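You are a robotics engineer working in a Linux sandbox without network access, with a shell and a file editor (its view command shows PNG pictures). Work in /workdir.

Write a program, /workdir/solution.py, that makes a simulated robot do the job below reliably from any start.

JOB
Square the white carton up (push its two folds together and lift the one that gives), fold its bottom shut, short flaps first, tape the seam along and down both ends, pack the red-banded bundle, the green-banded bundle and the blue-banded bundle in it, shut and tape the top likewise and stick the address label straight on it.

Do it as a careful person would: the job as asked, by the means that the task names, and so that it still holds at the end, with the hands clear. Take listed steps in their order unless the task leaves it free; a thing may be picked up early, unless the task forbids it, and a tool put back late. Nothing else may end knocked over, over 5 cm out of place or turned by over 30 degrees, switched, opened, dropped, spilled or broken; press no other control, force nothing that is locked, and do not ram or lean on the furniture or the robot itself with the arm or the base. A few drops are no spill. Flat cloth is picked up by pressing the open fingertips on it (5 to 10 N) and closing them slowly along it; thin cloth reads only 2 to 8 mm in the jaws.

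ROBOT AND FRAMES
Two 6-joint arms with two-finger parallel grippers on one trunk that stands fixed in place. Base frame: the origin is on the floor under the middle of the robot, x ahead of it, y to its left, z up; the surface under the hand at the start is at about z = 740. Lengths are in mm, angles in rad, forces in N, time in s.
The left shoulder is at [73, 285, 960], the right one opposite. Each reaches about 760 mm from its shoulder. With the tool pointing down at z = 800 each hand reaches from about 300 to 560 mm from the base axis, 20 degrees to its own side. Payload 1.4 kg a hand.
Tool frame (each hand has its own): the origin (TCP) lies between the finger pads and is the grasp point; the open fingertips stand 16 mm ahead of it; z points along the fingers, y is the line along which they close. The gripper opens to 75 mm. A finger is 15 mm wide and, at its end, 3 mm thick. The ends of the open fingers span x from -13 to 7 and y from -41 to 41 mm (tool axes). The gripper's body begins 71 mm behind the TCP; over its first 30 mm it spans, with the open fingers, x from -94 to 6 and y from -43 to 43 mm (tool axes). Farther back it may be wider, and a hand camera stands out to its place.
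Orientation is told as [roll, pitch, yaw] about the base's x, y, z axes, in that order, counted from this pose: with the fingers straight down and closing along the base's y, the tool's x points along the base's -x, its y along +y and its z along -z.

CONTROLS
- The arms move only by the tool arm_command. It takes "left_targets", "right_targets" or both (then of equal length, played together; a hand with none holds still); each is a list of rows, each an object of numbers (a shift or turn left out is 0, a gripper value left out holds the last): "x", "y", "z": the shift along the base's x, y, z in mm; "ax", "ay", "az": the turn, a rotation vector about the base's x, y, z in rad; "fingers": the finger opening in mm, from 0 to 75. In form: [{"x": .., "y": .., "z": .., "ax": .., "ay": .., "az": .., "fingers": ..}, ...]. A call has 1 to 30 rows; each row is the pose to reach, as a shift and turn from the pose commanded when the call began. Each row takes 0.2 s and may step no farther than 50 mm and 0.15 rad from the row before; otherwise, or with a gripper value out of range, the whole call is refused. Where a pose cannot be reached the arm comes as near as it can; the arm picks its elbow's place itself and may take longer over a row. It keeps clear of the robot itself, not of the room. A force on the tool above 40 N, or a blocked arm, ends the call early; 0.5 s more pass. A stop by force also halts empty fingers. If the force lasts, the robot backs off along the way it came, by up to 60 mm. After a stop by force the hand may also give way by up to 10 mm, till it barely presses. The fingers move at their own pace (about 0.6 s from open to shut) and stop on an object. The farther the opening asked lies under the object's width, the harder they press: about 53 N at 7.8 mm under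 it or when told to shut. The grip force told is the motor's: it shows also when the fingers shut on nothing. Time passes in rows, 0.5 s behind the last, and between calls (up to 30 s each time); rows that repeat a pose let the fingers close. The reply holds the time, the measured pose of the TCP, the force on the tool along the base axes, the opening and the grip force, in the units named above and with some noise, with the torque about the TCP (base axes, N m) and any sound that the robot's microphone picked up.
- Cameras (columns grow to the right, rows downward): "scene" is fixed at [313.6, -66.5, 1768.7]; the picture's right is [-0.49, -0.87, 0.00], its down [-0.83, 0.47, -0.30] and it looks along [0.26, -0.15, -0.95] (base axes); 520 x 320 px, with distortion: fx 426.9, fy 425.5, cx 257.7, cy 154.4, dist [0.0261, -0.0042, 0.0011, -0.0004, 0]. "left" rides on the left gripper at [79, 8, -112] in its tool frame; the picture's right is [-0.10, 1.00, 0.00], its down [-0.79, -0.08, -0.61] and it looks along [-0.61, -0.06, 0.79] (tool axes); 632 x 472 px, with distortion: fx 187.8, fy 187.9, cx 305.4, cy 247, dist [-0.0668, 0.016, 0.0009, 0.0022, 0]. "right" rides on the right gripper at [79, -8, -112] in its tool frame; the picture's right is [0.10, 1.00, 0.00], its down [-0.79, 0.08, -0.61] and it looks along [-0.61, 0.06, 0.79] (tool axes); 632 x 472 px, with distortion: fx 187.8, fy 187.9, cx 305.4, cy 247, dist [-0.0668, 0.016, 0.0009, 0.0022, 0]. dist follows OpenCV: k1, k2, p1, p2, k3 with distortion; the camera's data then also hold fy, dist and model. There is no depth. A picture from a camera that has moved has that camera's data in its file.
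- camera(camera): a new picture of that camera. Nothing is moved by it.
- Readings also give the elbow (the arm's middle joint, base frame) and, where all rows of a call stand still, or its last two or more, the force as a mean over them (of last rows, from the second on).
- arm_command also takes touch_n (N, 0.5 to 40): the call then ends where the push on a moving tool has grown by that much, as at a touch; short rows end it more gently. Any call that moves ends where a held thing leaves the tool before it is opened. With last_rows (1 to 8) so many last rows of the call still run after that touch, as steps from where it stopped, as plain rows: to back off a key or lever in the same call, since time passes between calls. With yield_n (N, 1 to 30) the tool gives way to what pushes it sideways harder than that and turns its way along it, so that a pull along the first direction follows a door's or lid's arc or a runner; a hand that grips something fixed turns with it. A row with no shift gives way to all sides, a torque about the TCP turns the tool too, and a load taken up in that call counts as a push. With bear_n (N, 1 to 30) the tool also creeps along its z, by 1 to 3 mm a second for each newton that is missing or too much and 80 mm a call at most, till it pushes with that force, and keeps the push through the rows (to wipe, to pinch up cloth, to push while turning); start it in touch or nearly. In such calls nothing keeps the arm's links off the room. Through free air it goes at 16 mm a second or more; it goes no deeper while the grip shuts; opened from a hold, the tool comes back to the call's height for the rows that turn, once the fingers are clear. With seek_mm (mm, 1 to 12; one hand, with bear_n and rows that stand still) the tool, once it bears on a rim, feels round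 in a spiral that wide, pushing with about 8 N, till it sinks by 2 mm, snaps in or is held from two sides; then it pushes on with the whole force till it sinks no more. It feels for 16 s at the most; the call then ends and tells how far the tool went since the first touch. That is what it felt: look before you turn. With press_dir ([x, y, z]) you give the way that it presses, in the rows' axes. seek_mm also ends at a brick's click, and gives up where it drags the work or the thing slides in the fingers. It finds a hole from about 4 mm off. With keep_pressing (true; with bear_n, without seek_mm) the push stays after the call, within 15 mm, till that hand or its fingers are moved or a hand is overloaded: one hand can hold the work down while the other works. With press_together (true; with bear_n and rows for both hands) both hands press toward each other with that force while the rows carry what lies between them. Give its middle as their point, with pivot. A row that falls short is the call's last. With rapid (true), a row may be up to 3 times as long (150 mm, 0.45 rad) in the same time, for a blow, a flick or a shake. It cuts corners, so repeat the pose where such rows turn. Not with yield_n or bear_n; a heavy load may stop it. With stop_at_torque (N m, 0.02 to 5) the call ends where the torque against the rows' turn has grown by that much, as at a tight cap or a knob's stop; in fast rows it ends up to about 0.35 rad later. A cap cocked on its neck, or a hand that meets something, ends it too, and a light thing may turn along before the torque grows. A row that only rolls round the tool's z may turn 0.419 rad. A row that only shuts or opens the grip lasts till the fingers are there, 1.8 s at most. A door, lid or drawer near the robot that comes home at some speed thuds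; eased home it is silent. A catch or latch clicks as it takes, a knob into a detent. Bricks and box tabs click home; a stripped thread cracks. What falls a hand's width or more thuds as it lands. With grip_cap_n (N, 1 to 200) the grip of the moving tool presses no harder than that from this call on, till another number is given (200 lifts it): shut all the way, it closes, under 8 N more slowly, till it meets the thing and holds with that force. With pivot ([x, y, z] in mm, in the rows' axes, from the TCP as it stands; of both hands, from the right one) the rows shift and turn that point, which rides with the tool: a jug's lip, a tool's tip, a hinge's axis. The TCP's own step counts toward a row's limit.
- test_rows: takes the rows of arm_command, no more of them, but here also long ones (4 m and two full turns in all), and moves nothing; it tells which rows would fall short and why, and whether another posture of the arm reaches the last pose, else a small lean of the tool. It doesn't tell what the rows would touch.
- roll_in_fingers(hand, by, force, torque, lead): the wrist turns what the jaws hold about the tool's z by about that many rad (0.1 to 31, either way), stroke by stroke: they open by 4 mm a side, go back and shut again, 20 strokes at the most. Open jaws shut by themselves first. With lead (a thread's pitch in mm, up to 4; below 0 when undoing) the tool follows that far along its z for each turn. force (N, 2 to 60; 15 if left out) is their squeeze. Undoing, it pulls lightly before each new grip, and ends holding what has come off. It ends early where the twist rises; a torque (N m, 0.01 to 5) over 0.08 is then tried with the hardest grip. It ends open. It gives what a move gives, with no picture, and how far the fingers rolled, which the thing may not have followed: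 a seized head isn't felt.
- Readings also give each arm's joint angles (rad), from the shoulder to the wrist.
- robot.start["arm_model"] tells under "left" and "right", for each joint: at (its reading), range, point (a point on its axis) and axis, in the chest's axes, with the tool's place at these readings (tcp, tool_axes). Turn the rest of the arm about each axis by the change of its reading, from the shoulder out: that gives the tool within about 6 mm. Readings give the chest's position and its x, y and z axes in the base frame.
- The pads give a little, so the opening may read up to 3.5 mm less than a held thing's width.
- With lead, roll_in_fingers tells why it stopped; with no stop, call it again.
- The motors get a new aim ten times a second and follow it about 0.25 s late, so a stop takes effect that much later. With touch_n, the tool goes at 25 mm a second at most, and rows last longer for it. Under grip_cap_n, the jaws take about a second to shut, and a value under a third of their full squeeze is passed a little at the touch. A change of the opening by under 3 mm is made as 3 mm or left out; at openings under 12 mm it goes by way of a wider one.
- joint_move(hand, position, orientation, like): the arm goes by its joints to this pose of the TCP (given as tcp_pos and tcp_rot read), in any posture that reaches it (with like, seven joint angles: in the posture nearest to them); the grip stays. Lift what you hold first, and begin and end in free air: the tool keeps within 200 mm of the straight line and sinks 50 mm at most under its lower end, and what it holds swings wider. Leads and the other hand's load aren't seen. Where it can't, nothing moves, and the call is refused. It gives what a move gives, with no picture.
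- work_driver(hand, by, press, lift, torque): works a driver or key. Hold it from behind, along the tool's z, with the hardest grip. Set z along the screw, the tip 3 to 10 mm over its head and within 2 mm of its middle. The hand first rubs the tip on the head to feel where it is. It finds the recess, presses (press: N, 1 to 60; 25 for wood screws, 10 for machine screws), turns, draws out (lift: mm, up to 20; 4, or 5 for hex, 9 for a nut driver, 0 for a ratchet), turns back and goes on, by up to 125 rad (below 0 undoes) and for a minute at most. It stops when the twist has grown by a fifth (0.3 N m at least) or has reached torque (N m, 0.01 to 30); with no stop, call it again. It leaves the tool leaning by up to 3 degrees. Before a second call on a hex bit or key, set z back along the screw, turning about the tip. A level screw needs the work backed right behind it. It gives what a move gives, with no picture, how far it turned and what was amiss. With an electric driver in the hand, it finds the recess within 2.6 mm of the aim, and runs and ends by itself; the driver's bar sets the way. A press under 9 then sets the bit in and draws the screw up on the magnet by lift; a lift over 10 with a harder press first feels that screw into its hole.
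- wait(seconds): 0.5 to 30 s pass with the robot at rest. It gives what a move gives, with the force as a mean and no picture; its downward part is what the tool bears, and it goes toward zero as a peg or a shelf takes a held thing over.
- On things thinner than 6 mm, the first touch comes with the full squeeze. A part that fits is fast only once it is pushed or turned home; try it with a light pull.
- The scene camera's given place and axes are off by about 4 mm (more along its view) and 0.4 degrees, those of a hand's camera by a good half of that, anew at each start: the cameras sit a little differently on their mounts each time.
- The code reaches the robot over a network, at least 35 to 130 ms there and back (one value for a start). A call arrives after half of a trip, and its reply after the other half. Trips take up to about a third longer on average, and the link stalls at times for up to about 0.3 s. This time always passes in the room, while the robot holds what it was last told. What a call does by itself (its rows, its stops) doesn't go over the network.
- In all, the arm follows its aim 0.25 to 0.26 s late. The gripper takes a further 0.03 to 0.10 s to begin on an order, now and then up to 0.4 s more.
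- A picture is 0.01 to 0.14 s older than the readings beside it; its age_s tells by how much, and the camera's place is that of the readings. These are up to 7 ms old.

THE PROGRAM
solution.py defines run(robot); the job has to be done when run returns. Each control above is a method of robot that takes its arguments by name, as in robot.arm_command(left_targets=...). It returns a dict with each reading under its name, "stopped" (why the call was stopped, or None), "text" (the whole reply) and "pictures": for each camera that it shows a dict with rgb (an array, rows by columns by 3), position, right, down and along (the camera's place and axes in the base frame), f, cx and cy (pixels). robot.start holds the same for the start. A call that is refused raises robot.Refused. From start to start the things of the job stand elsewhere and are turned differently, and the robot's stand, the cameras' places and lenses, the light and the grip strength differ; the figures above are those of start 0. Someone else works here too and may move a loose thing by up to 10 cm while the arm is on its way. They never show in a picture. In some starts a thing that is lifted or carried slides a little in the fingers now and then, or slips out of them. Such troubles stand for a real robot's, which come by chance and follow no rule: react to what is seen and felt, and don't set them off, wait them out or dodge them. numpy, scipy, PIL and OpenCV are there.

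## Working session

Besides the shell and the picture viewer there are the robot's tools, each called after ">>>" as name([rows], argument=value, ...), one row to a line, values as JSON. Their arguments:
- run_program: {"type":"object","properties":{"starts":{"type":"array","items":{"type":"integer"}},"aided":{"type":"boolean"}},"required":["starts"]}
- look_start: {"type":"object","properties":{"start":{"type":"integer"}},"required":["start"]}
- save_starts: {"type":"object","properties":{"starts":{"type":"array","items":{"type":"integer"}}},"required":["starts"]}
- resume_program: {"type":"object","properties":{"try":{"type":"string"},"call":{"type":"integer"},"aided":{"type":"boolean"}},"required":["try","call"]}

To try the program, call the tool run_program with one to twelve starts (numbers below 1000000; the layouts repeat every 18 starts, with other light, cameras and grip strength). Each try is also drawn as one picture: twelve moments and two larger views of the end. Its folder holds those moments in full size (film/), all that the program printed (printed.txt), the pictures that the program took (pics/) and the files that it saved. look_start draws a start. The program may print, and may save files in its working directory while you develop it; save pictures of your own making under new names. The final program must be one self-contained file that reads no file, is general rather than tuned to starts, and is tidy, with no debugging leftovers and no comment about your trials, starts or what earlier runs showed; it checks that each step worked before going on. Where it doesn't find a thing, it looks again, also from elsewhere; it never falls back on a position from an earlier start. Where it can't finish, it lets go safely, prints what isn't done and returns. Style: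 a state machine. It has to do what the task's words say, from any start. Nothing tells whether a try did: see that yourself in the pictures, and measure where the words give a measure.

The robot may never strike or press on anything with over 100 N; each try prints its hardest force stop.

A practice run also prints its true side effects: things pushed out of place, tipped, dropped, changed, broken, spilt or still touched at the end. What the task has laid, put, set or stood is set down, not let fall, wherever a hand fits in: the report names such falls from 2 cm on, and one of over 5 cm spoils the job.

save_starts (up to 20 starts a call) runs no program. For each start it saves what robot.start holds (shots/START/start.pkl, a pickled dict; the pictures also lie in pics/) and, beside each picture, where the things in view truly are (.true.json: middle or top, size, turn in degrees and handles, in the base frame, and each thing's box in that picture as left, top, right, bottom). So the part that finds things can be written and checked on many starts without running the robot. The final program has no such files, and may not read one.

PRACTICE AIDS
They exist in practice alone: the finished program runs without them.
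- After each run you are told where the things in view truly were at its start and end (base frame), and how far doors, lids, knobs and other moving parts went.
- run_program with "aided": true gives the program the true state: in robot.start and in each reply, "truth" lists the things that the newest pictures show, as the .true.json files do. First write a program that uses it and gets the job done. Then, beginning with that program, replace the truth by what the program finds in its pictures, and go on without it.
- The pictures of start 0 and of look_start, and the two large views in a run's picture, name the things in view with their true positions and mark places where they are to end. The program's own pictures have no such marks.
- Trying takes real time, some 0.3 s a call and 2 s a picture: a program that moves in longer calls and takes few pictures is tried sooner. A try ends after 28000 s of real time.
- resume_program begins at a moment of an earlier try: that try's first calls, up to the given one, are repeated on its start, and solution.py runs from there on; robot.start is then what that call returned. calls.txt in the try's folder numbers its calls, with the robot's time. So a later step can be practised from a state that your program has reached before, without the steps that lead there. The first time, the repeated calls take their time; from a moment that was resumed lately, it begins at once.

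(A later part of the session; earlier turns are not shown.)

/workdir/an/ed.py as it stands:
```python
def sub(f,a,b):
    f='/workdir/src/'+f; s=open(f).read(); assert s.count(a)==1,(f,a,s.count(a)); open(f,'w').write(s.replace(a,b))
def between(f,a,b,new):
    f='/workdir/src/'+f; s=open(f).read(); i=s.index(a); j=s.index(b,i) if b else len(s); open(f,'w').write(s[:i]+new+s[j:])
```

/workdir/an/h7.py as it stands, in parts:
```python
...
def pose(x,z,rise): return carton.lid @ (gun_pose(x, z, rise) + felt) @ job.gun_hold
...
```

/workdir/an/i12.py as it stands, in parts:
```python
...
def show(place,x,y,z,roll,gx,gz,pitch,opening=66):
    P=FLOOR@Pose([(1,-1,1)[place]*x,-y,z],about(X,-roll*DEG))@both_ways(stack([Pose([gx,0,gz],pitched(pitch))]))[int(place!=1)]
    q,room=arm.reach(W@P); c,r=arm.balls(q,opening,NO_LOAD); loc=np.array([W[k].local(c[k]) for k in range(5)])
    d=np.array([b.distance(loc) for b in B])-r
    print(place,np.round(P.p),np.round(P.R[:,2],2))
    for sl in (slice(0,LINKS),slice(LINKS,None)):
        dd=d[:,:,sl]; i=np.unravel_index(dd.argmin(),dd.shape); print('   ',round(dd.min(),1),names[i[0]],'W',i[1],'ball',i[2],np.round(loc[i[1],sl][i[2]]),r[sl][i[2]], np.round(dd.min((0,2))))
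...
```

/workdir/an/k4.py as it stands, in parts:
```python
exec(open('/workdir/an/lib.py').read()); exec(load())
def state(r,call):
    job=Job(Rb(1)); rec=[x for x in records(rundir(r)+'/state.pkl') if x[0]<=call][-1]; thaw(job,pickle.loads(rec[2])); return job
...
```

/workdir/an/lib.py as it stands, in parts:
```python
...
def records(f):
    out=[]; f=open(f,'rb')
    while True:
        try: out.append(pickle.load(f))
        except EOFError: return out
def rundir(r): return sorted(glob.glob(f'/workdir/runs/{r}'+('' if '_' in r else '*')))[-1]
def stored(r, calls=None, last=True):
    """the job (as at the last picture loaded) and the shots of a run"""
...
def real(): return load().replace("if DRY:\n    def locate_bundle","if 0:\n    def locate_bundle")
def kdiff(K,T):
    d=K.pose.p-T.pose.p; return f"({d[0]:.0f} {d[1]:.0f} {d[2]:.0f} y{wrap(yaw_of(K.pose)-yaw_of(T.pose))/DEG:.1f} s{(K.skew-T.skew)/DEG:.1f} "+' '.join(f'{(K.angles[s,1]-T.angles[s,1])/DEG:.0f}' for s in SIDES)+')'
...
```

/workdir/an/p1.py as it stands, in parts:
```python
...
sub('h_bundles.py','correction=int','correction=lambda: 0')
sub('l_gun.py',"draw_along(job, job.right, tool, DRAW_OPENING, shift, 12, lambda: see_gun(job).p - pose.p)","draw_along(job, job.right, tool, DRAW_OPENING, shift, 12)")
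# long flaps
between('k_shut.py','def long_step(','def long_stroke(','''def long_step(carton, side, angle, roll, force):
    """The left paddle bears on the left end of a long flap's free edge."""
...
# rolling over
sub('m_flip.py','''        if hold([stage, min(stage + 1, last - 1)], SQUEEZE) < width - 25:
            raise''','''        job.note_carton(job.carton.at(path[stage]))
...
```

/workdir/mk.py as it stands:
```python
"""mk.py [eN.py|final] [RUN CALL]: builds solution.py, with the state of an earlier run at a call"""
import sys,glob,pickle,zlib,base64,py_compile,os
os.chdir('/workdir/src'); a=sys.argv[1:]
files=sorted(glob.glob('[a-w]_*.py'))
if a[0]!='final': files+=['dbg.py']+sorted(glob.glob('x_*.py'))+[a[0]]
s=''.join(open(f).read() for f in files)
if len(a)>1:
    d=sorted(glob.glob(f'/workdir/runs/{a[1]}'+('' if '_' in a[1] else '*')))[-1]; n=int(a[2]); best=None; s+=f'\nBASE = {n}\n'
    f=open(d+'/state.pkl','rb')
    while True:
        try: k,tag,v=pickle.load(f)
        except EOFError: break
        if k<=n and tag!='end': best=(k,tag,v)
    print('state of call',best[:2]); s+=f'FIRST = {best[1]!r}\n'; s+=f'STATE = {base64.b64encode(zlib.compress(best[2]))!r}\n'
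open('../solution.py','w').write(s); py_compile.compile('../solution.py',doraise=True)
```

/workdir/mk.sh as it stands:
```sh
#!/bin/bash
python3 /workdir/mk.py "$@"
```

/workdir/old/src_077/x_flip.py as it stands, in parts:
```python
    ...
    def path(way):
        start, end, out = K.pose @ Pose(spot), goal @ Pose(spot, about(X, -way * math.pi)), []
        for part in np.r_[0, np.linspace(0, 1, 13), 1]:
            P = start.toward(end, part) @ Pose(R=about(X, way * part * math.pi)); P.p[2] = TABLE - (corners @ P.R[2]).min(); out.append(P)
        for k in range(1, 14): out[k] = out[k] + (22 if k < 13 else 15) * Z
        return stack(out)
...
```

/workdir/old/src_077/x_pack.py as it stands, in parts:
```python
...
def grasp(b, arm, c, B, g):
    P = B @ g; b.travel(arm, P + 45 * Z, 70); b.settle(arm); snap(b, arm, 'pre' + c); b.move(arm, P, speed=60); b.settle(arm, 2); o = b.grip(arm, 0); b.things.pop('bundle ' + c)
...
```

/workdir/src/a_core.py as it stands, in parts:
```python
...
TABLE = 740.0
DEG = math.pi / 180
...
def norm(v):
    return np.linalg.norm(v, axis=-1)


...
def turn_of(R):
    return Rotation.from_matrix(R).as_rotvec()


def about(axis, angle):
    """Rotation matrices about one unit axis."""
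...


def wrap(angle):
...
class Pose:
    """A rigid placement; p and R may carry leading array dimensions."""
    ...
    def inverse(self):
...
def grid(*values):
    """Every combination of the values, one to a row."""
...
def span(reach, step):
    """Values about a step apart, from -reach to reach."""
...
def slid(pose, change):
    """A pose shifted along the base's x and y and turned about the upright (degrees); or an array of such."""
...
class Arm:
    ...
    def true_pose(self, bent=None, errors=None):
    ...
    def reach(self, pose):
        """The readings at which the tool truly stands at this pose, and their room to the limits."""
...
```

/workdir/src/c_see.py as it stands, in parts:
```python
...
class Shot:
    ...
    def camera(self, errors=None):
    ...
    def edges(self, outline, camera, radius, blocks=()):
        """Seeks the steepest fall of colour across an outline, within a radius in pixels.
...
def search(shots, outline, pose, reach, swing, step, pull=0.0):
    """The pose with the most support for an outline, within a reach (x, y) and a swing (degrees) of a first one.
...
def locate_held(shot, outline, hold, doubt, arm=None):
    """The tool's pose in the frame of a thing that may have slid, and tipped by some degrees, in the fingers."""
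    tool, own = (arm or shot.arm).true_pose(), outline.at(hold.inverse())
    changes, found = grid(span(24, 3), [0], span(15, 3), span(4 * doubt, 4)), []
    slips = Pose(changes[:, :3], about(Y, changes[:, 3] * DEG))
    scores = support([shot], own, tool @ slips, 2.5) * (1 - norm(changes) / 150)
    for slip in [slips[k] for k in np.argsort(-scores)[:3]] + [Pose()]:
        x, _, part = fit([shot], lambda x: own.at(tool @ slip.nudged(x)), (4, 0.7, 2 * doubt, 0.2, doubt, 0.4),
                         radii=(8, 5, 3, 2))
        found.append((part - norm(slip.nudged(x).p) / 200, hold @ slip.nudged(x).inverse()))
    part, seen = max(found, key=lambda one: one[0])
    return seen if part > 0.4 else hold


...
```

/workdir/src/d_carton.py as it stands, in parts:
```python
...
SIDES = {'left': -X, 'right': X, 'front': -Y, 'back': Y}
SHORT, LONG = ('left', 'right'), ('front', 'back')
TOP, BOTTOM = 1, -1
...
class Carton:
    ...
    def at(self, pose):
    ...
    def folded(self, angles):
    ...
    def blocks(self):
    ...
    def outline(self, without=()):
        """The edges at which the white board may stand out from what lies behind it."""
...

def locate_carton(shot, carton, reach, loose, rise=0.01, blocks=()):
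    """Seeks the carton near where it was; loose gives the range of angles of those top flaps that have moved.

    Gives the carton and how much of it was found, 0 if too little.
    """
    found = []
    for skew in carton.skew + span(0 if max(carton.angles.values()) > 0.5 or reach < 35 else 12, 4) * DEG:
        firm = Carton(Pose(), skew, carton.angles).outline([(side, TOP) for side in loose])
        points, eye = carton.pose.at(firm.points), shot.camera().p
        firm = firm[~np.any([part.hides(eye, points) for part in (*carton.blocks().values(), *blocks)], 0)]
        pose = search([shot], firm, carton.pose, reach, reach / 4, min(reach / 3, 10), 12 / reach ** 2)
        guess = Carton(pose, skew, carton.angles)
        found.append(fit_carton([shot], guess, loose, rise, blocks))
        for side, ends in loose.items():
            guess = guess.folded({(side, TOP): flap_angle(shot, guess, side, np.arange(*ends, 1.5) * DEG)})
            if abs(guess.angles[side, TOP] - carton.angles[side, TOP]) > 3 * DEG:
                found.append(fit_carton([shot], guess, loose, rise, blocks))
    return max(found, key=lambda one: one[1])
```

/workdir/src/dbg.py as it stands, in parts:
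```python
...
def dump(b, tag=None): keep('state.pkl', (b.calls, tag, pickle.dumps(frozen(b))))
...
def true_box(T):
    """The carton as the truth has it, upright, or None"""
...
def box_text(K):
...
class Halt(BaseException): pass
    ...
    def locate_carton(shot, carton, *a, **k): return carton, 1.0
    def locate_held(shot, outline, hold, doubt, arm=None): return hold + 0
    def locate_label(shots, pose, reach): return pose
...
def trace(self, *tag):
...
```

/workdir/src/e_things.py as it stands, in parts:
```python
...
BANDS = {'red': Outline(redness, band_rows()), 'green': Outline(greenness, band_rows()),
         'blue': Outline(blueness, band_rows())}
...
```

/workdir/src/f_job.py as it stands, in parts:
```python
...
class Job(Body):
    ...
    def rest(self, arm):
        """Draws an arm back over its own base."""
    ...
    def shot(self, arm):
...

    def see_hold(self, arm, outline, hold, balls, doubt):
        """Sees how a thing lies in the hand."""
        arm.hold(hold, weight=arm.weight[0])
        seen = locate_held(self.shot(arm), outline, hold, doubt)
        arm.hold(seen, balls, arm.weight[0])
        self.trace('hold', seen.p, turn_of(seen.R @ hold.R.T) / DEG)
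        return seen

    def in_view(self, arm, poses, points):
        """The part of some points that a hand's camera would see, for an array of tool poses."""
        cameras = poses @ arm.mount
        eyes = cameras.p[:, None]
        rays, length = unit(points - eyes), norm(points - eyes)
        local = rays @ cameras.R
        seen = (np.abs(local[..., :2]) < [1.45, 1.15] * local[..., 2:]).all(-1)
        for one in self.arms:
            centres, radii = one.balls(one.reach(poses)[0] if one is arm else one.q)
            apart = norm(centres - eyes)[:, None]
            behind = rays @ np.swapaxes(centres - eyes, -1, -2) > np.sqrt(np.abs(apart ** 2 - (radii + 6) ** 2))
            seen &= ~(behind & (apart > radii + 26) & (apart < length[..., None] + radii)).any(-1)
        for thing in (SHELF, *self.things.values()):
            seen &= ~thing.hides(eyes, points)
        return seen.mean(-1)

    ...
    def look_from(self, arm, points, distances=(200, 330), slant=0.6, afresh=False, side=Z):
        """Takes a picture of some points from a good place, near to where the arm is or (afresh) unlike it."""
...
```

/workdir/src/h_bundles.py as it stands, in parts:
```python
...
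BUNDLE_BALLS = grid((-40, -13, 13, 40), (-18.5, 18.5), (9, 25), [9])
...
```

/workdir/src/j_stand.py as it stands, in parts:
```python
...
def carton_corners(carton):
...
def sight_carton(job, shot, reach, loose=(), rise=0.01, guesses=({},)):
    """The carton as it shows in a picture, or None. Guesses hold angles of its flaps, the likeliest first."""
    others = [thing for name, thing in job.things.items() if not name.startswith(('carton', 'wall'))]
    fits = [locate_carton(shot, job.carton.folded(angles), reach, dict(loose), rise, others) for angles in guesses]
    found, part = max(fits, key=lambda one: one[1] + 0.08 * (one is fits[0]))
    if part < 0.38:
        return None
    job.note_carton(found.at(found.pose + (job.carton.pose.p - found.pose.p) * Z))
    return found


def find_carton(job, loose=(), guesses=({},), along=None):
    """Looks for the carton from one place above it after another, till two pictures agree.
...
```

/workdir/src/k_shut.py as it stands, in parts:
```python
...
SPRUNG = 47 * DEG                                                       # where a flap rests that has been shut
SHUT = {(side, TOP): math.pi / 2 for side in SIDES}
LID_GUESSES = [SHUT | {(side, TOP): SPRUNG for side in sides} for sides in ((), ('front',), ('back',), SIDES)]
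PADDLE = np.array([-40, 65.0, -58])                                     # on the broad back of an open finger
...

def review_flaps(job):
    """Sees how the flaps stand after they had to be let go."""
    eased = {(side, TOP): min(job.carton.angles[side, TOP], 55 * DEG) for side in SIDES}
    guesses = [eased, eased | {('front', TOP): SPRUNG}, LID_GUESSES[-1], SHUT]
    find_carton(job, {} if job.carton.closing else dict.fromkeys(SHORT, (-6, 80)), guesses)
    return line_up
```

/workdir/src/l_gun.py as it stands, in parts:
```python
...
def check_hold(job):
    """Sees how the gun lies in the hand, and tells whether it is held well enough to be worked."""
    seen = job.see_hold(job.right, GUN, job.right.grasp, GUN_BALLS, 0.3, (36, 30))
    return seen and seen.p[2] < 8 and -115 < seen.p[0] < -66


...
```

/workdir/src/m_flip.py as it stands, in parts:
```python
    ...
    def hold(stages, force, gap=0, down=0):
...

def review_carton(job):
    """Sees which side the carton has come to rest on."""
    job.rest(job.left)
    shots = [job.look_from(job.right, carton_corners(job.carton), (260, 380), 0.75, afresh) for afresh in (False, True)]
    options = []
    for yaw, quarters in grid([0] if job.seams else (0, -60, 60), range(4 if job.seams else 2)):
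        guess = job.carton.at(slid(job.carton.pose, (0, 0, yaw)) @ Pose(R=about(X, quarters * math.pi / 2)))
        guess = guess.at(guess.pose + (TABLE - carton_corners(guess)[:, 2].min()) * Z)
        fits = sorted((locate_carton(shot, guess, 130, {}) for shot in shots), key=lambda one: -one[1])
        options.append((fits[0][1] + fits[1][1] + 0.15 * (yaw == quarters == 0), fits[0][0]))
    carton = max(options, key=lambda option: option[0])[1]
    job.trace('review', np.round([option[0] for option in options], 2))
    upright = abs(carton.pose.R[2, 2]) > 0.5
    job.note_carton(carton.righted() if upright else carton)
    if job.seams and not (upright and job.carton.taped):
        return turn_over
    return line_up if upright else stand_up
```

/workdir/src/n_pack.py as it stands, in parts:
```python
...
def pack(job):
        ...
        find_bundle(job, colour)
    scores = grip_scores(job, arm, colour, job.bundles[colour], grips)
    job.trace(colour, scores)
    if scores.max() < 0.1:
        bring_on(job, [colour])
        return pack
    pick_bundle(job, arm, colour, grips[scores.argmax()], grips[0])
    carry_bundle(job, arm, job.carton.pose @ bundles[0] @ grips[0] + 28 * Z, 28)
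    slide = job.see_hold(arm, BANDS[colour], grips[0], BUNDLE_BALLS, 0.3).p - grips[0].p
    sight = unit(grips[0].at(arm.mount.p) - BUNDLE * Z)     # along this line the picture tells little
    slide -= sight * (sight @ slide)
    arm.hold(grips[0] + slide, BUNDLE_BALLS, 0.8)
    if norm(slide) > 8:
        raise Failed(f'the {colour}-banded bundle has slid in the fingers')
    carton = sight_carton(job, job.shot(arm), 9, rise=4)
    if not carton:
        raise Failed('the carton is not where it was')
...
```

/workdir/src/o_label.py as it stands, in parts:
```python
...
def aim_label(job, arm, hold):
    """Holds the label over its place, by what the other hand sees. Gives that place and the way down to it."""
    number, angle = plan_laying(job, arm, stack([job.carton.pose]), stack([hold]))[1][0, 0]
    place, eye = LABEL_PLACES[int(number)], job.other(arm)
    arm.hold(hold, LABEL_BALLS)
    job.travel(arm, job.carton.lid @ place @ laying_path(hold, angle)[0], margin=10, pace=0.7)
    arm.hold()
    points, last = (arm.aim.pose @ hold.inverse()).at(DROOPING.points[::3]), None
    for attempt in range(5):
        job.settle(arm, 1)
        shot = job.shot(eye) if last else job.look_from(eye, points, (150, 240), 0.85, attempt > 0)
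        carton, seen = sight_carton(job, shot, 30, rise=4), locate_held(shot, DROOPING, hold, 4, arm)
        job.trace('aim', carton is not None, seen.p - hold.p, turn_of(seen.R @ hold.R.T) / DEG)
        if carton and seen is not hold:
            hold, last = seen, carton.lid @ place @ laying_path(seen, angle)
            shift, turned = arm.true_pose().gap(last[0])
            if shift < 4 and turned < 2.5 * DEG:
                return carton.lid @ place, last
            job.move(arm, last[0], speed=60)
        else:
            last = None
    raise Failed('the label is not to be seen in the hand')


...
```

```bash
cd /workdir && cat src/n_pack.py && cat > an/p2.py <<'EOF'
import sys; sys.path.insert(0,'/workdir/an')
from ed import *
between('c_see.py','def locate_held(','    slips = Pose(','''def locate_held(shot, outline, hold, doubt, arm=None, reach=(24, 15)):
    """The tool's pose in the frame of a thing that may have slid, and tipped by some degrees, in the fingers."""
    tool, own = (arm or shot.arm).true_pose(), outline.at(hold.inverse())
    changes, found = grid(span(reach[0], 3), [0], span(reach[1], 3), span(4 * int(doubt), 4)), []
''')
sub('c_see.py',"    return seen if part > 0.4 else hold","    return seen if part > 0.4 else None")
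between('f_job.py','    def see_hold(','    def in_view(','''    def see_hold(self, arm, outline, hold, balls, reach):
        """Sees how a thing lies in the hand; None if it does not show."""
        arm.hold(hold, weight=arm.weight[0])
        seen = locate_held(self.shot(arm), outline, hold, 0.3, reach=reach)
        arm.hold(seen or hold, balls, arm.weight[0])
        self.trace('hold', seen and (seen.p, turn_of(seen.R @ hold.R.T) / DEG))
        return seen

''')
sub('l_gun.py',"GUN_BALLS, 0.3, (36, 30))","GUN_BALLS, (36, 30))")
sub('n_pack.py',"    slide = job.see_hold(arm, BANDS[colour], grips[0], BUNDLE_BALLS, 0.3).p - grips[0].p","    job.see_hold(arm, BANDS[colour], grips[0], BUNDLE_BALLS, (24, 15))\n    slide = arm.grasp.p - grips[0].p")
sub('o_label.py',"carton is not None, seen.p - hold.p, turn_of(seen.R @ hold.R.T) / DEG)","carton is not None, seen and (seen.p - hold.p, turn_of(seen.R @ hold.R.T) / DEG))")
sub('o_label.py',"if carton and seen is not hold:","if carton and seen:")
sub('dbg.py',"def locate_held(shot, outline, hold, doubt, arm=None): return hold + 0","def locate_held(shot, outline, hold, doubt, arm=None, reach=0): return hold + 0")
# choice among guesses
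sub('d_carton.py','''def locate_carton(''','''def evidence(shot, carton, part):
    """How much speaks for a fit: the edges that were found, less a share for those that should show."""
    return (part - 0.3) * shot.edges(carton.outline(), shot.camera(), 2, carton.blocks().values())[3]


def locate_carton(''')
sub('j_stand.py',"    found, part = max(fits, key=lambda one: one[1] + 0.08 * (one is fits[0]))","    found, part = max(fits, key=lambda one: evidence(shot, one[0], one[1] + 0.08 * (one is fits[0])))")
sub('k_shut.py',"for sides in ((), ('front',), ('back',), SIDES)]","for sides in ((), ('front',), ('back',), LONG, SIDES)]")
between('k_shut.py','def review_flaps(',None,'''def review_flaps(job):
    """Sees how the flaps stand after they had to be let go."""
    eased = {(side, TOP): min(job.carton.angles[side, TOP], 55 * DEG) for side in SIDES}
    wedged = SHUT | {('front', TOP): SPRUNG, ('back', TOP): 0.0}
    loose = dict.fromkeys(LONG, (-8, 62)) | dict.fromkeys(SHORT, (-6, 92))
    find_carton(job, loose, [eased, wedged, LID_GUESSES[3], SHUT])
    return line_up
''')
between('m_flip.py','def review_carton(',"    carton = max(options",'''def review_carton(job):
    """Sees which side the carton has come to rest on; the less it has rolled since it was last known, the likelier."""
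    job.rest(job.left)
    shots = [job.look_from(job.right, carton_corners(job.carton), (260, 380), 0.75, afresh) for afresh in (False, True)]
    options, lean = [], wrap(4 * math.atan2(*job.carton.pose.R[2, 1:])) / 4
    for yaw, quarters in grid([0] if job.seams else (0, -60, 60), range(4 if job.seams else 2)):
        rolled = wrap(quarters * math.pi / 2 - lean)
        guess = job.carton.at(slid(job.carton.pose, (0, 0, yaw)) @ Pose(R=about(X, rolled)))
        guess = guess.at(guess.pose + (TABLE - carton_corners(guess)[:, 2].min()) * Z)
        fits = sorted((locate_carton(shot, guess, 130, {}) for shot in shots), key=lambda one: -one[1])
        options.append((fits[0][1] + fits[1][1] - 0.06 * rolled ** 2 - 0.15 * abs(yaw) / 60, fits[0][0]))
''')
EOF
python3 an/p2.py; ./mk.sh e4.py; cat an/lib.py | head -70; cat an/k4.py
```

```text
# ---------------------------------------------------------------- packing

FLOOR = Pose((2 * BOARD - HALF[2]) * Z, about(Z, math.pi))      # in the carton's frame, x to its left
PACKING = dict(zip(BANDS, ([(40, 186, 16), (42, 150, 12), (48, 100, 9), (54, 45, 8), (53, 8, 8)],
                           [(-40, 186, 16), (-42, 150, 13), (-48, 100, 12), (-55, 42, 12), (-50, 9, 12)],
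                           [(0, 186, 16), (0, 150, 12), (0, 100, 8), (0, 39, 6)])))     # x, z and roll, from the top


def packing_path(colour):
    """A bundle's poses on its way into the carton: to the left end, to the right end, or on top of those two."""
    return stack([FLOOR @ Pose([x, -8, z], about(X, -roll * DEG)) for x, z, roll in PACKING[colour]])


def pack(job):
    """Lays the next bundle in the carton."""
    arm, colour = job.right, next(colour for colour in BANDS if colour not in job.packed)
    bundles, grips = packing_path(colour), PACK_GRIPS[colour]
    if 'bundle ' + colour not in job.things:
        if is_packed(job, colour):
            return line_up
        find_bundle(job, colour)
    scores = grip_scores(job, arm, colour, job.bundles[colour], grips)
    job.trace(colour, scores)
    if scores.max() < 0.1:
        bring_on(job, [colour])
        return pack
    pick_bundle(job, arm, colour, grips[scores.argmax()], grips[0])
    carry_bundle(job, arm, job.carton.pose @ bundles[0] @ grips[0] + 28 * Z, 28)
    slide = job.see_hold(arm, BANDS[colour], grips[0], BUNDLE_BALLS, 0.3).p - grips[0].p
    sight = unit(grips[0].at(arm.mount.p) - BUNDLE * Z)     # along this line the picture tells little
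    slide -= sight * (sight @ slide)
    arm.hold(grips[0] + slide, BUNDLE_BALLS, 0.8)
    if norm(slide) > 8:
        raise Failed(f'the {colour}-banded bundle has slid in the fingers')
    carton = sight_carton(job, job.shot(arm), 9, rise=4)
    if not carton:
        raise Failed('the carton is not where it was')
    path = carton.pose @ bundles @ grips[0]
    job.move(arm, path[0])
    job.settle(arm, 2)
    for stage in range(1, len(path.p)):
        job.move(arm, path[stage], speed=60)
        job.trace(stage)
        if lag(arm)[2] > 12:
            job.follow({arm: [Step(pose) for pose in path[stage - 1::-1]]}, 80)
            raise Failed(f'the {colour}-banded bundle does not go in')
    job.grip(arm, 66)
    job.follow({arm: [Step(pose) for pose in path[-2::-1]]}, 80)
    if not is_packed(job, colour):
        raise Failed(f'the {colour}-banded bundle does not lie in the carton')
    return pack if len(job.packed) < len(BANDS) else line_up


def is_packed(job, colour):
    """Sees and notes whether a bundle lies in its place in the carton, low enough for the flaps to shut."""
    for number in range(3):
        carton = glance(job, job.right)
        place = carton.pose @ Pose(packing_path(colour).p[-1] - 7 * Z)
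        shot = job.look_from(job.right, place.at(FOOT), slant=0.9, afresh=True) if number else job.shot(job.right)
        found = locate_bundle([shot], colour, place, 30, rise=10)
        job.trace('in', found and carton.pose.local(found.p))
        if found and found.p[2] + BUNDLE[2] < carton.lid.p[2]:
            job.packed.append(colour)
            break
    return colour in job.packed
import glob,pickle,json,os,sys
os.environ['DRY']='1'
def load():
    return ''.join(open(f).read() for f in sorted(glob.glob('/workdir/src/[a-w]_*.py'))+['/workdir/src/dbg.py'])
def truth(n):
    return {t['name']:t for f in glob.glob(f'/workdir/shots/{n}/pics/*.true.json') for t in json.load(open(f))['things']}
class Rb:
    def __init__(s,n=1): s.start=pickle.load(open(f'/workdir/shots/{n}/start.pkl','rb'))
def records(f):
    out=[]; f=open(f,'rb')
    while True:
        try: out.append(pickle.load(f))
        except EOFError: return out
def rundir(r): return sorted(glob.glob(f'/workdir/runs/{r}'+('' if '_' in r else '*')))[-1]
def stored(r, calls=None, last=True):
    """the job (as at the last picture loaded) and the shots of a run"""
    d=rundir(r); job=Job(Rb(1)); shots=[]
    recs=records(d+'/shots.pkl'); files=sorted((f for f in glob.glob(d+'/pics/*.png') if 'scene' not in f), key=lambda f:int(os.path.basename(f).split('_')[0]))[-len(recs):]
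    for (call,name,pic,fz,T),f in zip(recs,files):
        if calls is not None and call not in calls: continue
        TRUTH.clear(); thaw(job,fz); pic['rgb']=cv2.imread(f)[...,::-1].copy()
        s=Shot(job,getattr(job,name),pic); s.call=call; s.truth=T; shots.append(s)
    return job,shots
def draw(s, *outlines, gamma=0.8, blocks=()):
    im=(255*(s.rgb/255.)**gamma).astype(np.uint8)[...,::-1].copy(); im[s.blank]=im[s.blank]*0.6+(40,0,40); c=s.camera()
    for o,col in zip(outlines,((0,255,0),(0,0,255),(255,0,0),(0,255,255),(255,0,255),(255,255,0))*3):
        ok=o.faces(c.p)
        for t in blocks: ok&=~t.hides(c.p,o.points)
        for p in s.pixels(c.local(o.points[ok])):
            if np.abs(p).max()<2000: im[min(max(int(p[1]+.5),0),im.shape[0]-1),min(max(int(p[0]+.5),0),im.shape[1]-1)]=col; cv2.circle(im,(int(p[0]+.5),int(p[1]+.5)),1,col,-1)
    im=im[::-1,::-1].copy(); cv2.putText(im,str(getattr(s,'call',''))+s.arm.name[0],(30,40),0,0.7,(0,255,255),2); return im
def sheet(ims,n=3,scale=0.75,name='a'):
    ims=[cv2.resize(i,None,fx=scale,fy=scale,interpolation=cv2.INTER_AREA if scale<1 else cv2.INTER_CUBIC) for i in ims]
    while len(ims)%n: ims.append(ims[0]*0)
    cv2.imwrite(f'/workdir/v/{name}.png',np.vstack([np.hstack(ims[i:i+n]) for i in range(0,len(ims),n)]))
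os.makedirs('/tmp/dry',exist_ok=True); os.chdir('/tmp/dry')
def real(): return load().replace("if DRY:\n    def locate_bundle","if 0:\n    def locate_bundle")
def kdiff(K,T):
    d=K.pose.p-T.pose.p; return f"({d[0]:.0f} {d[1]:.0f} {d[2]:.0f} y{wrap(yaw_of(K.pose)-yaw_of(T.pose))/DEG:.1f} s{(K.skew-T.skew)/DEG:.1f} "+' '.join(f'{(K.angles[s,1]-T.angles[s,1])/DEG:.0f}' for s in SIDES)+')'
def upright(s, at=None, size=260, zoom=2.0):
    """the picture turned upright, cut round a point of the room"""
    c=s.camera(); h,w=s.rgb.shape[:2]; im=(255*(s.rgb/255.)**0.7).astype(np.uint8)[...,::-1].copy()
    at=c.at([0,0,200]) if at is None else np.asarray(at,float)
    p,q=s.pixels(c.local(np.array([at,at+Z]))); a=np.degrees(np.arctan2(*(q-p)*[1,-1]))
    M=cv2.getRotationMatrix2D(tuple(p),a,zoom); n=int(size*zoom); M[:,2]+=n/2-p
    im=cv2.warpAffine(im,M,(n,n),flags=cv2.INTER_CUBIC); cv2.putText(im,str(s.call)+s.arm.name[0],(8,24),0,0.7,(0,255,255),2); return im
exec(open('/workdir/an/lib.py').read()); exec(load())
def state(r,call):
    job=Job(Rb(1)); rec=[x for x in records(rundir(r)+'/state.pkl') if x[0]<=call][-1]; thaw(job,pickle.loads(rec[2])); return job
if __name__=='__main__':
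  job=state('112_start7',207); K=job.carton
  changes = grid(span(60, 30), span(60, 30), np.arange(-48, 100, 12))
  goals = slid(work_place(job, ON_FLAPS), changes)
  room = job.table_room(goals.at(grid((-113, 0, 113), (-78, 0, 78), [-120])), ('carton',), 35)
  worth = np.tile(np.minimum(room / 15, 1) - np.abs(changes) @ [0.001, 0.001, 0.002] - 1, 2)
  goals = join(*(goals @ Pose(R=about(axis, math.pi)) for axis in (X, Y)))
  for yaw in map(int,sys.argv[1:]):
    for y in (-50,-130,-210,-290):
        out=[]
        for x in (330,370,410,450,490):
            k=Carton(flat_pose(x,y,yaw*DEG)@Pose([0,0,77],about(X,-math.pi/2)),4*DEG); job.note_carton(k)
            s,arm,*_=plan_carry(job,k,BOTTOM,goals,worth); out.append('  -  ' if s<-1 else f'{s:.2f}{arm.name[0]}')
        print(yaw,y,*out)
```

```bash
cd /workdir && nproc && cat > an/s4.py <<'EOF'
exec(open('/workdir/an/lib.py').read()); exec(real())
from multiprocessing import Pool
def cases(r):
    out=[]; S=records(rundir(r)+'/state.pkl')
    for call,name,pic,fz,T in records(rundir(r)+'/shots.pkl'):
        st=[x[1] for x in S if x[0]<call][-1]
        if st in ('review_flaps','check_tape') or st=='fold_long': out.append((r,call,st))
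    keep_=[]
    for i,c in enumerate(out):
        first=i==0 or out[i-1][2]!=c[2]; last=i+1==len(out) or out[i+1][2]!=c[2]
        if c[2]=='review_flaps' or c[2]=='check_tape' and first or c[2]=='fold_long' and last: keep_.append(c)
    return keep_
def one(c):
    r,call,st=c; job,(s,)=stored(r,[call]); T=true_box(s.truth)
    if T is None or job.carton is None or T.pose.R[2,2]<0.99: return None
    others=[t for n,t in job.things.items() if not n.startswith(('carton','wall'))]
    if st=='review_flaps':
        eased = {(side, TOP): min(job.carton.angles[side, TOP], 55 * DEG) for side in SIDES}
        G=[eased, SHUT | {('front', TOP): SPRUNG, ('back', TOP): 0.0}, LID_GUESSES[3], SHUT]; loose=dict.fromkeys(LONG, (-8, 62)) | dict.fromkeys(SHORT, (-6, 92))
    else: G,loose=LID_GUESSES,{}
    t=time.time(); fits=[locate_carton(s,job.carton.folded(g),45,loose,0.01,others) for g in G]; t=time.time()-t
    ev=[evidence(s,f[0],f[1]+0.08*(f is fits[0])) for f in fits]; a=int(np.argmax(ev)); b=int(np.argmax([f[1]+0.08*(f is fits[0]) for f in fits]))
    err=lambda f:norm(carton_corners(f[0])-carton_corners(T.folded({k:v for k,v in f[0].angles.items() if k[1]<0}))).max()
    return r,call,st,box_text(T),np.round([f[1] for f in fits],2),np.round(ev),a,round(err(fits[a])),b,round(err(fits[b])),kdiff(fits[a][0],T),round(t,1)
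C=[c for d in sorted(glob.glob('/workdir/runs/11[78]_*')) for c in cases(os.path.basename(d))]
print(len(C))
with Pool(os.cpu_count()) as p: R=[x for x in p.map(one,C,1) if x]
pickle.dump(R,open('/tmp/s4.pkl','wb'))
print('good by evidence',sum(x[7]<16 for x in R),'by part',sum(x[9]<16 for x in R),'of',len(R))
for x in R:
    if x[7]>=16 or x[9]>=16: print(*x)
EOF
time OMP_NUM_THREADS=1 OPENBLAS_NUM_THREADS=1 python3 an/s4.py
```

```text
2
103multiprocessing.pool.RemoteTraceback: 
"""
Traceback (most recent call last):
  File "/workdir/an/s4.py", line 21, in one
    t=time.time(); fits=[locate_carton(s,job.carton.folded(g),45,loose,0.01,others) for g in G]; t=time.time()-t
                         ~~~~~~~~~~~~~^^^^^^^^^^^^^^^^^^^^^^^^^^^^^^^^^^^^^^^^^^^^^
  File "<string>", line 1138, in locate_carton
  File "<string>", line 895, in search
ValueError: zero-size array to reduction operation maximum which has no identity
"""

The above exception was the direct cause of the following exception:

Traceback (most recent call last):
  File "/workdir/an/s4.py", line 27, in <module>
    with Pool(os.cpu_count()) as p: R=[x for x in p.map(one,C,1) if x]
                                                  ~~~~~^^^^^^^^^
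ValueError: zero-size array to reduction operation maximum which has no identity

real	3m16.684s
user	6m20.076s
sys	0m0.510s
```

```bash
cd /workdir && cat > an/p3.py <<'EOF'
import sys; sys.path.insert(0,'/workdir/an')
from ed import *
sub('d_carton.py','''    found = []
    for skew in''','''    found, loose = [], {side: ends for side, ends in loose.items() if carton.angles[side, TOP] < 85 * DEG}
    for skew in''')
sub('d_carton.py','''        pose = search([shot], firm, carton.pose,''','''        if len(firm.points) < 10:
            return carton, 0.0
        pose = search([shot], firm, carton.pose,''')
sub('k_shut.py','''    loose = dict.fromkeys(LONG, (-8, 62)) | dict.fromkeys(SHORT, (-6, 92))
    find_carton(job, loose,''','''    find_carton(job, dict.fromkeys((*SHORT, 'front'), (-6, 84)),''')
EOF
python3 an/p3.py; ./mk.sh e4.py
sed -i "s/loose=dict.fromkeys(LONG, (-8, 62)) | dict.fromkeys(SHORT, (-6, 92))/loose=dict.fromkeys((*SHORT,'front'),(-6,84))/; s/11\[78\]_\*/118_*/" an/s4.py
time OMP_NUM_THREADS=1 OPENBLAS_NUM_THREADS=1 python3 an/s4.py
```

```text
67
multiprocessing.pool.RemoteTraceback: 
"""
Traceback (most recent call last):
  File "/workdir/an/s4.py", line 21, in one
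    t=time.time(); fits=[locate_carton(s,job.carton.folded(g),45,loose,0.01,others) for g in G]; t=time.time()-t
                         ~~~~~~~~~~~~~^^^^^^^^^^^^^^^^^^^^^^^^^^^^^^^^^^^^^^^^^^^^^
  File "<string>", line 1146, in locate_carton
  File "<string>", line 1119, in fit_carton
  File "<string>", line 922, in fit
  File "<string>", line 172, in solve
  File "<string>", line 919, in misfit
IndexError: index 793 is out of bounds for axis 0 with size 788
"""

The above exception was the direct cause of the following exception:

Traceback (most recent call last):
  File "/workdir/an/s4.py", line 27, in <module>
    with Pool(os.cpu_count()) as p: R=[x for x in p.map(one,C,1) if x]
                                                  ~~~~~^^^^^^^^^
IndexError: index 793 is out of bounds for axis 0 with size 788

real	1m6.570s
user	2m9.681s
sys	0m0.239s
```

```bash
cd /workdir && sed -i "s/find_carton(job, dict.fromkeys((\*SHORT, 'front'), (-6, 84)),/find_carton(job, dict.fromkeys(SHORT, (-6, 84)) | {'front': (-6, 64)},/" src/k_shut.py && sed -i "s/loose=dict.fromkeys((\*SHORT,'front'),(-6,84))/loose=dict.fromkeys(SHORT,(-6,84))|{'front':(-6,64)}/" an/s4.py && tail -8 src/k_shut.py && ./mk.sh e4.py && time OMP_NUM_THREADS=1 OPENBLAS_NUM_THREADS=1 python3 an/s4.py
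```

```text
def review_flaps(job):
    """Sees how the flaps stand after they had to be let go."""
    eased = {(side, TOP): min(job.carton.angles[side, TOP], 55 * DEG) for side in SIDES}
    wedged = SHUT | {('front', TOP): SPRUNG, ('back', TOP): 0.0}
    find_carton(job, dict.fromkeys(SHORT, (-6, 84)) | {'front': (-6, 64)}, [eased, wedged, LID_GUESSES[3], SHUT])
    return line_up
67
good by evidence 29 by part 31 of 67
118_start128 343 fold_long [ 422. -173.  866.] yaw -95  th 92 L90 R90 F90 B90 [0.76 0.59 0.52 0.42 0.31] [50. 43. 32. 19.  2.] 0 17 0 17 (-15 -3 2 y-0.7 s-1 0 0 0 0) 1.6
118_start128 415 check_tape [ 435. -152.  866.] yaw -102  th 91 L88 R88 F53 B52 [0.52 0.59 0.22 0.36 0.21] [ 52.  61. -21.  17. -31.] 1 59 0 60 (-19 -1 1 y0.1 s-2 2 2 -4 38) 1.7
118_start128 425 review_flaps [ 435. -152.  866.] yaw -102  th 91 L88 R88 F53 B52 [0.65 0.47 0.55 0.73] [133.  47.  73.  76.] 0 40 3 59 (-20 0 1 y0.0 s-1 -1 -25 -3 -1) 2.0
118_start128 427 review_flaps [ 435. -152.  866.] yaw -102  th 91 L88 R88 F53 B52 [0.58 0.45 0.76 0.71] [126.  43. 133.  69.] 2 19 2 19 (-16 -5 1 y-0.1 s-1 2 2 -0 -2) 2.3
118_start128 594 fold_long [ 453. -167.  866.] yaw -88  th 92 L90 R90 F90 B90 f7 [0.79 0.6  0.47 0.41 0.27] [60. 49. 30. 21. -8.] 0 18 0 18 (-17 -5 2 y-0.2 s0 0 0 0 -0) 1.6
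118_start128 624 check_tape [ 457. -144.  866.] yaw -98  th 90 L87 R87 F52 B52 f6 [0.3  0.41 0.25 0.38 0.33] [ 14.  23. -12.  23.  11.] 3 28 1 61 (-22 -2 2 y0.0 s-3 3 3 -6 -5) 1.6
118_start130 656 fold_long [ 533. -201.  792.] yaw -72  th 88 L90 R90 F90 B-1 [0.49 0.12 0.23 0.22 0.1 ] [ 17. -21. -11. -16. -47.] 0 115 0 115 (-5 3 1 y2.2 s-2 0 -0 -0 91) 1.5
118_start130 673 review_flaps [ 533. -200.  792.] yaw -72  th 88 L87 R89 F53 B11 [0.46 0.53 0.5  0.42] [61. 50. 45. 19.] 0 91 0 91 (-2 -1 1 y0.1 s-2 -71 -67 8 -11) 2.4
118_start130 675 review_flaps [ 533. -201.  792.] yaw -72  th 88 L87 R89 F53 B11 [0.33 0.44 0.5  0.47] [29. 32. 44. 25.] 2 59 2 59 (-5 -2 1 y1.7 s-2 3 1 1 39) 2.2
118_start130 678 review_flaps [ 533. -200.  792.] yaw -72  th 88 L87 R89 F53 B11 [0.37 0.4  0.38 0.38] [46. 26. 21. 14.] 0 67 0 67 (-0 -1 1 y0.4 s-2 -29 -50 -7 -11) 2.4
118_start130 681 review_flaps [ 533. -200.  792.] yaw -72  th 88 L87 R89 F53 B11 [0.36 0.36 0.45 0.52] [44. 16. 46. 31.] 2 58 3 80 (53 18 1 y-0.2 s-2 3 1 -53 36) 2.5
118_start130 684 review_flaps [ 533. -200.  792.] yaw -72  th 88 L87 R89 F53 B11 [0.35 0.42 0.54 0.46] [40. 31. 65. 27.] 2 44 2 44 (-2 -1 1 y-0.3 s-2 3 1 -9 32) 2.0
118_start130 687 review_flaps [ 533. -201.  792.] yaw -72  th 88 L87 R89 F53 B11 [0.37 0.37 0.55 0.46] [49. 20. 71. 26.] 2 32 2 32 (13 1 1 y-0.3 s-2 3 1 -21 32) 2.2
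118_start131 369 review_flaps [ 419. -128.  866.] yaw -103  th 90 L87 R87 F52 B52 [0.41 0.38 0.51 0.54] [66. 20. 59. 46.] 0 75 3 53 (7 -4 1 y-0.1 s1 -57 -28 2 1) 2.1
118_start131 371 review_flaps [ 419. -128.  866.] yaw -103  th 90 L87 R87 F52 B52 [0.59 0.38 0.54 0.63] [122.  21.  65.  60.] 0 78 0 78 (4 -5 1 y-0.4 s-0 -21 -58 4 -1) 2.2
118_start131 374 review_flaps [ 419. -128.  866.] yaw -103  th 90 L87 R87 F52 B52 [0.54 0.46 0.67 0.75] [120.  48. 107.  78.] 0 45 3 53 (6 -6 1 y-0.9 s-0 -33 -18 -1 -1) 2.1
118_start132 481 check_tape [ 365. -294.  866.] yaw -101  th 92 L90 R90 F90 B90 [0.   0.   0.   0.17 0.16] [-40. -63. -78. -38. -50.] 3 112 3 112 (60 58 2 y0.8 s-2 0 0 -43 -43) 1.5
118_start135 574 fold_long [ 498. -160.  793.] yaw -79  th 92 L98 R90 F0 B-1 [0.39 0.27 0.35 0.1  0.11] [ 12.  -3.   4. -22. -25.] 0 121 0 121 (-13 -5 1 y0.3 s-1 -9 0 90 91) 1.5
118_start135 593 review_flaps [ 507. -175.  792.] yaw -84  th 92 L88 R74 F18 B-2 [0.53 0.63 0.52 0.47] [87. 83. 54. 25.] 0 66 1 23 (-10 -4 1 y-0.2 s-0 -50 -6 -1 5) 2.4
118_start135 595 review_flaps [ 507. -175.  792.] yaw -84  th 92 L88 R74 F18 B-2 [0.62 0.63 0.52 0.47] [113.  87.  59.  26.] 0 19 0 19 (-10 -4 1 y-0.2 s-0 -10 -0 -1 4) 2.4
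118_start136 316 fold_long [ 400. -173.  866.] yaw -99  th 92 L90 R90 F90 B90 [0.81 0.55 0.44 0.39 0.3 ] [60. 41. 25. 18. -0.] 0 16 0 16 (-11 -1 2 y0.3 s3 0 0 -0 0) 1.6
118_start136 655 check_tape [ 450. -194.  792.] yaw -93  th 87 L89 R89 F53 B52 [0.53 0.65 0.7  0.67 0.48] [51. 69. 95. 98. 61.] 3 18 2 45 (-14 4 1 y0.4 s1 1 1 -3 -1) 1.5
118_start136 668 review_flaps [ 450. -194.  792.] yaw -93  th 87 L89 R89 F53 B52 [0.57 0.43 0.7  0.57] [114.  37. 105.  43.] 0 49 2 18 (-14 2 1 y0.5 s1 -33 -15 -1 -1) 2.0
118_start136 670 review_flaps [ 450. -194.  792.] yaw -93  th 87 L89 R89 F53 B52 [0.69 0.44 0.69 0.53] [136.  38. 101.  37.] 0 29 0 29 (-12 4 1 y0.5 s1 -5 -18 -0 -2) 1.9
118_start136 673 review_flaps [ 450. -194.  792.] yaw -93  th 87 L89 R89 F53 B52 [0.67 0.4  0.71 0.57] [125.  24.  97.  38.] 0 28 0 28 (-12 2 1 y0.0 s1 -8 -17 -2 -1) 2.2
118_start136 773 check_tape [ 460. -205.  792.] yaw -96  th 87 L90 R90 F90 B90 [0.83 0.55 0.46 0.34 0.21] [ 95.  47.  37.  10. -29.] 0 17 0 17 (-13 5 1 y-0.0 s1 0 0 0 0) 1.5
118_start138 567 fold_long [ 505. -159.  792.] yaw -80  th 87 L90 R94 F0 B-1 [0.45 0.29 0.26 0.23 0.15] [ 18.  -1.  -3.  -6. -18.] 0 111 0 111 (4 -4 1 y-0.6 s-0 0 -4 90 91) 1.5
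118_start138 585 review_flaps [ 510. -167.  792.] yaw -81  th 87 L72 R88 F17 B-1 [0.72 0.71 0.55 0.52] [144. 114.  71.  36.] 0 19 0 19 (-7 -4 1 y-0.4 s-0 -0 -11 -1 3) 2.4
118_start138 589 review_flaps [ 510. -167.  792.] yaw -81  th 87 L72 R88 F17 B-1 [0.67 0.73 0.62 0.58] [134. 114.  91.  45.] 0 77 0 77 (-6 -6 1 y-0.7 s-0 -5 -56 -1 3) 2.4
118_start138 591 review_flaps [ 510. -167.  792.] yaw -81  th 87 L72 R88 F17 B-1 [0.45 0.72 0.49 0.37] [ 66. 105.  49.  10.] 1 25 1 25 (-6 -4 1 y-0.5 s-0 18 2 -1 3) 2.4
118_start138 620 fold_long [ 529. -166.  792.] yaw -62  th 87 L66 R88 F12 B0 [0.   0.   0.21 0.23 0.3 ] [-21. -32.  -9.  -8.  -0.] 4 104 4 104 (-28 -12 1 y-6.8 s-0 -19 -41 35 48) 1.5
118_start139 337 fold_long [ 395. -244.  866.] yaw -94  th 93 L90 R90 F90 B90 [0.97 0.65 0.53 0.46 0.37] [107.  72.  46.  37.  18.] 0 17 0 17 (-17 -0 2 y0.1 s0 0 0 0 0) 1.6
118_start139 402 check_tape [ 379. -257.  866.] yaw -101  th 89 L90 R90 F90 B90 [0.62 0.45 0.37 0.22 0.14] [ 68.  32.  18. -22. -62.] 0 17 0 17 (-16 2 2 y-0.5 s-0 0 0 0 -0) 1.6
118_start139 706 fold_long [ 388. -236.  792.] yaw -101  th 91 L90 R90 F90 B90 [0.72 0.43 0.42 0.33 0.19] [ 63.  22.  22.   6. -27.] 0 18 0 18 (-16 -2 1 y-0.2 s1 0 0 0 -0) 1.5
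118_start139 782 check_tape [ 386. -242.  792.] yaw -100  th 91 L90 R90 F90 B90 [0.75 0.52 0.38 0.37 0.28] [87. 44. 19. 19. -8.] 0 18 0 18 (-17 2 1 y0.1 s1 0 0 -0 0) 1.5
118_start141 611 fold_long [ 469. -236.  792.] yaw -85  th 90 L90 R90 F89 B90 [0.69 0.5  0.58 0.41 0.18] [ 62.  37.  55.  23. -33.] 0 19 0 19 (-15 -10 1 y0.1 s0 0 0 1 -0) 1.5
118_start142 347 fold_long [ 372. -231.  866.] yaw -101  th 92 L90 R90 F90 B90 b4 [0.59 0.57 0.36 0.33 0.25] [ 34.  38.  10.   5. -12.] 1 58 0 3 (-0 -2 2 y-0.0 s-0 0 0 -43 0) 1.5
118_start142 649 fold_long [ 485. -190.  792.] yaw -73  th 87 L90 R90 F90 B90 [0.81 0.83 0.43 0.57 0.45] [76. 85. 25. 58. 40.] 1 59 0 5 (-1 -3 1 y0.1 s-1 0 0 -43 0) 1.4
real	1m5.886s
user	2m7.614s
sys	0m0.272s
```

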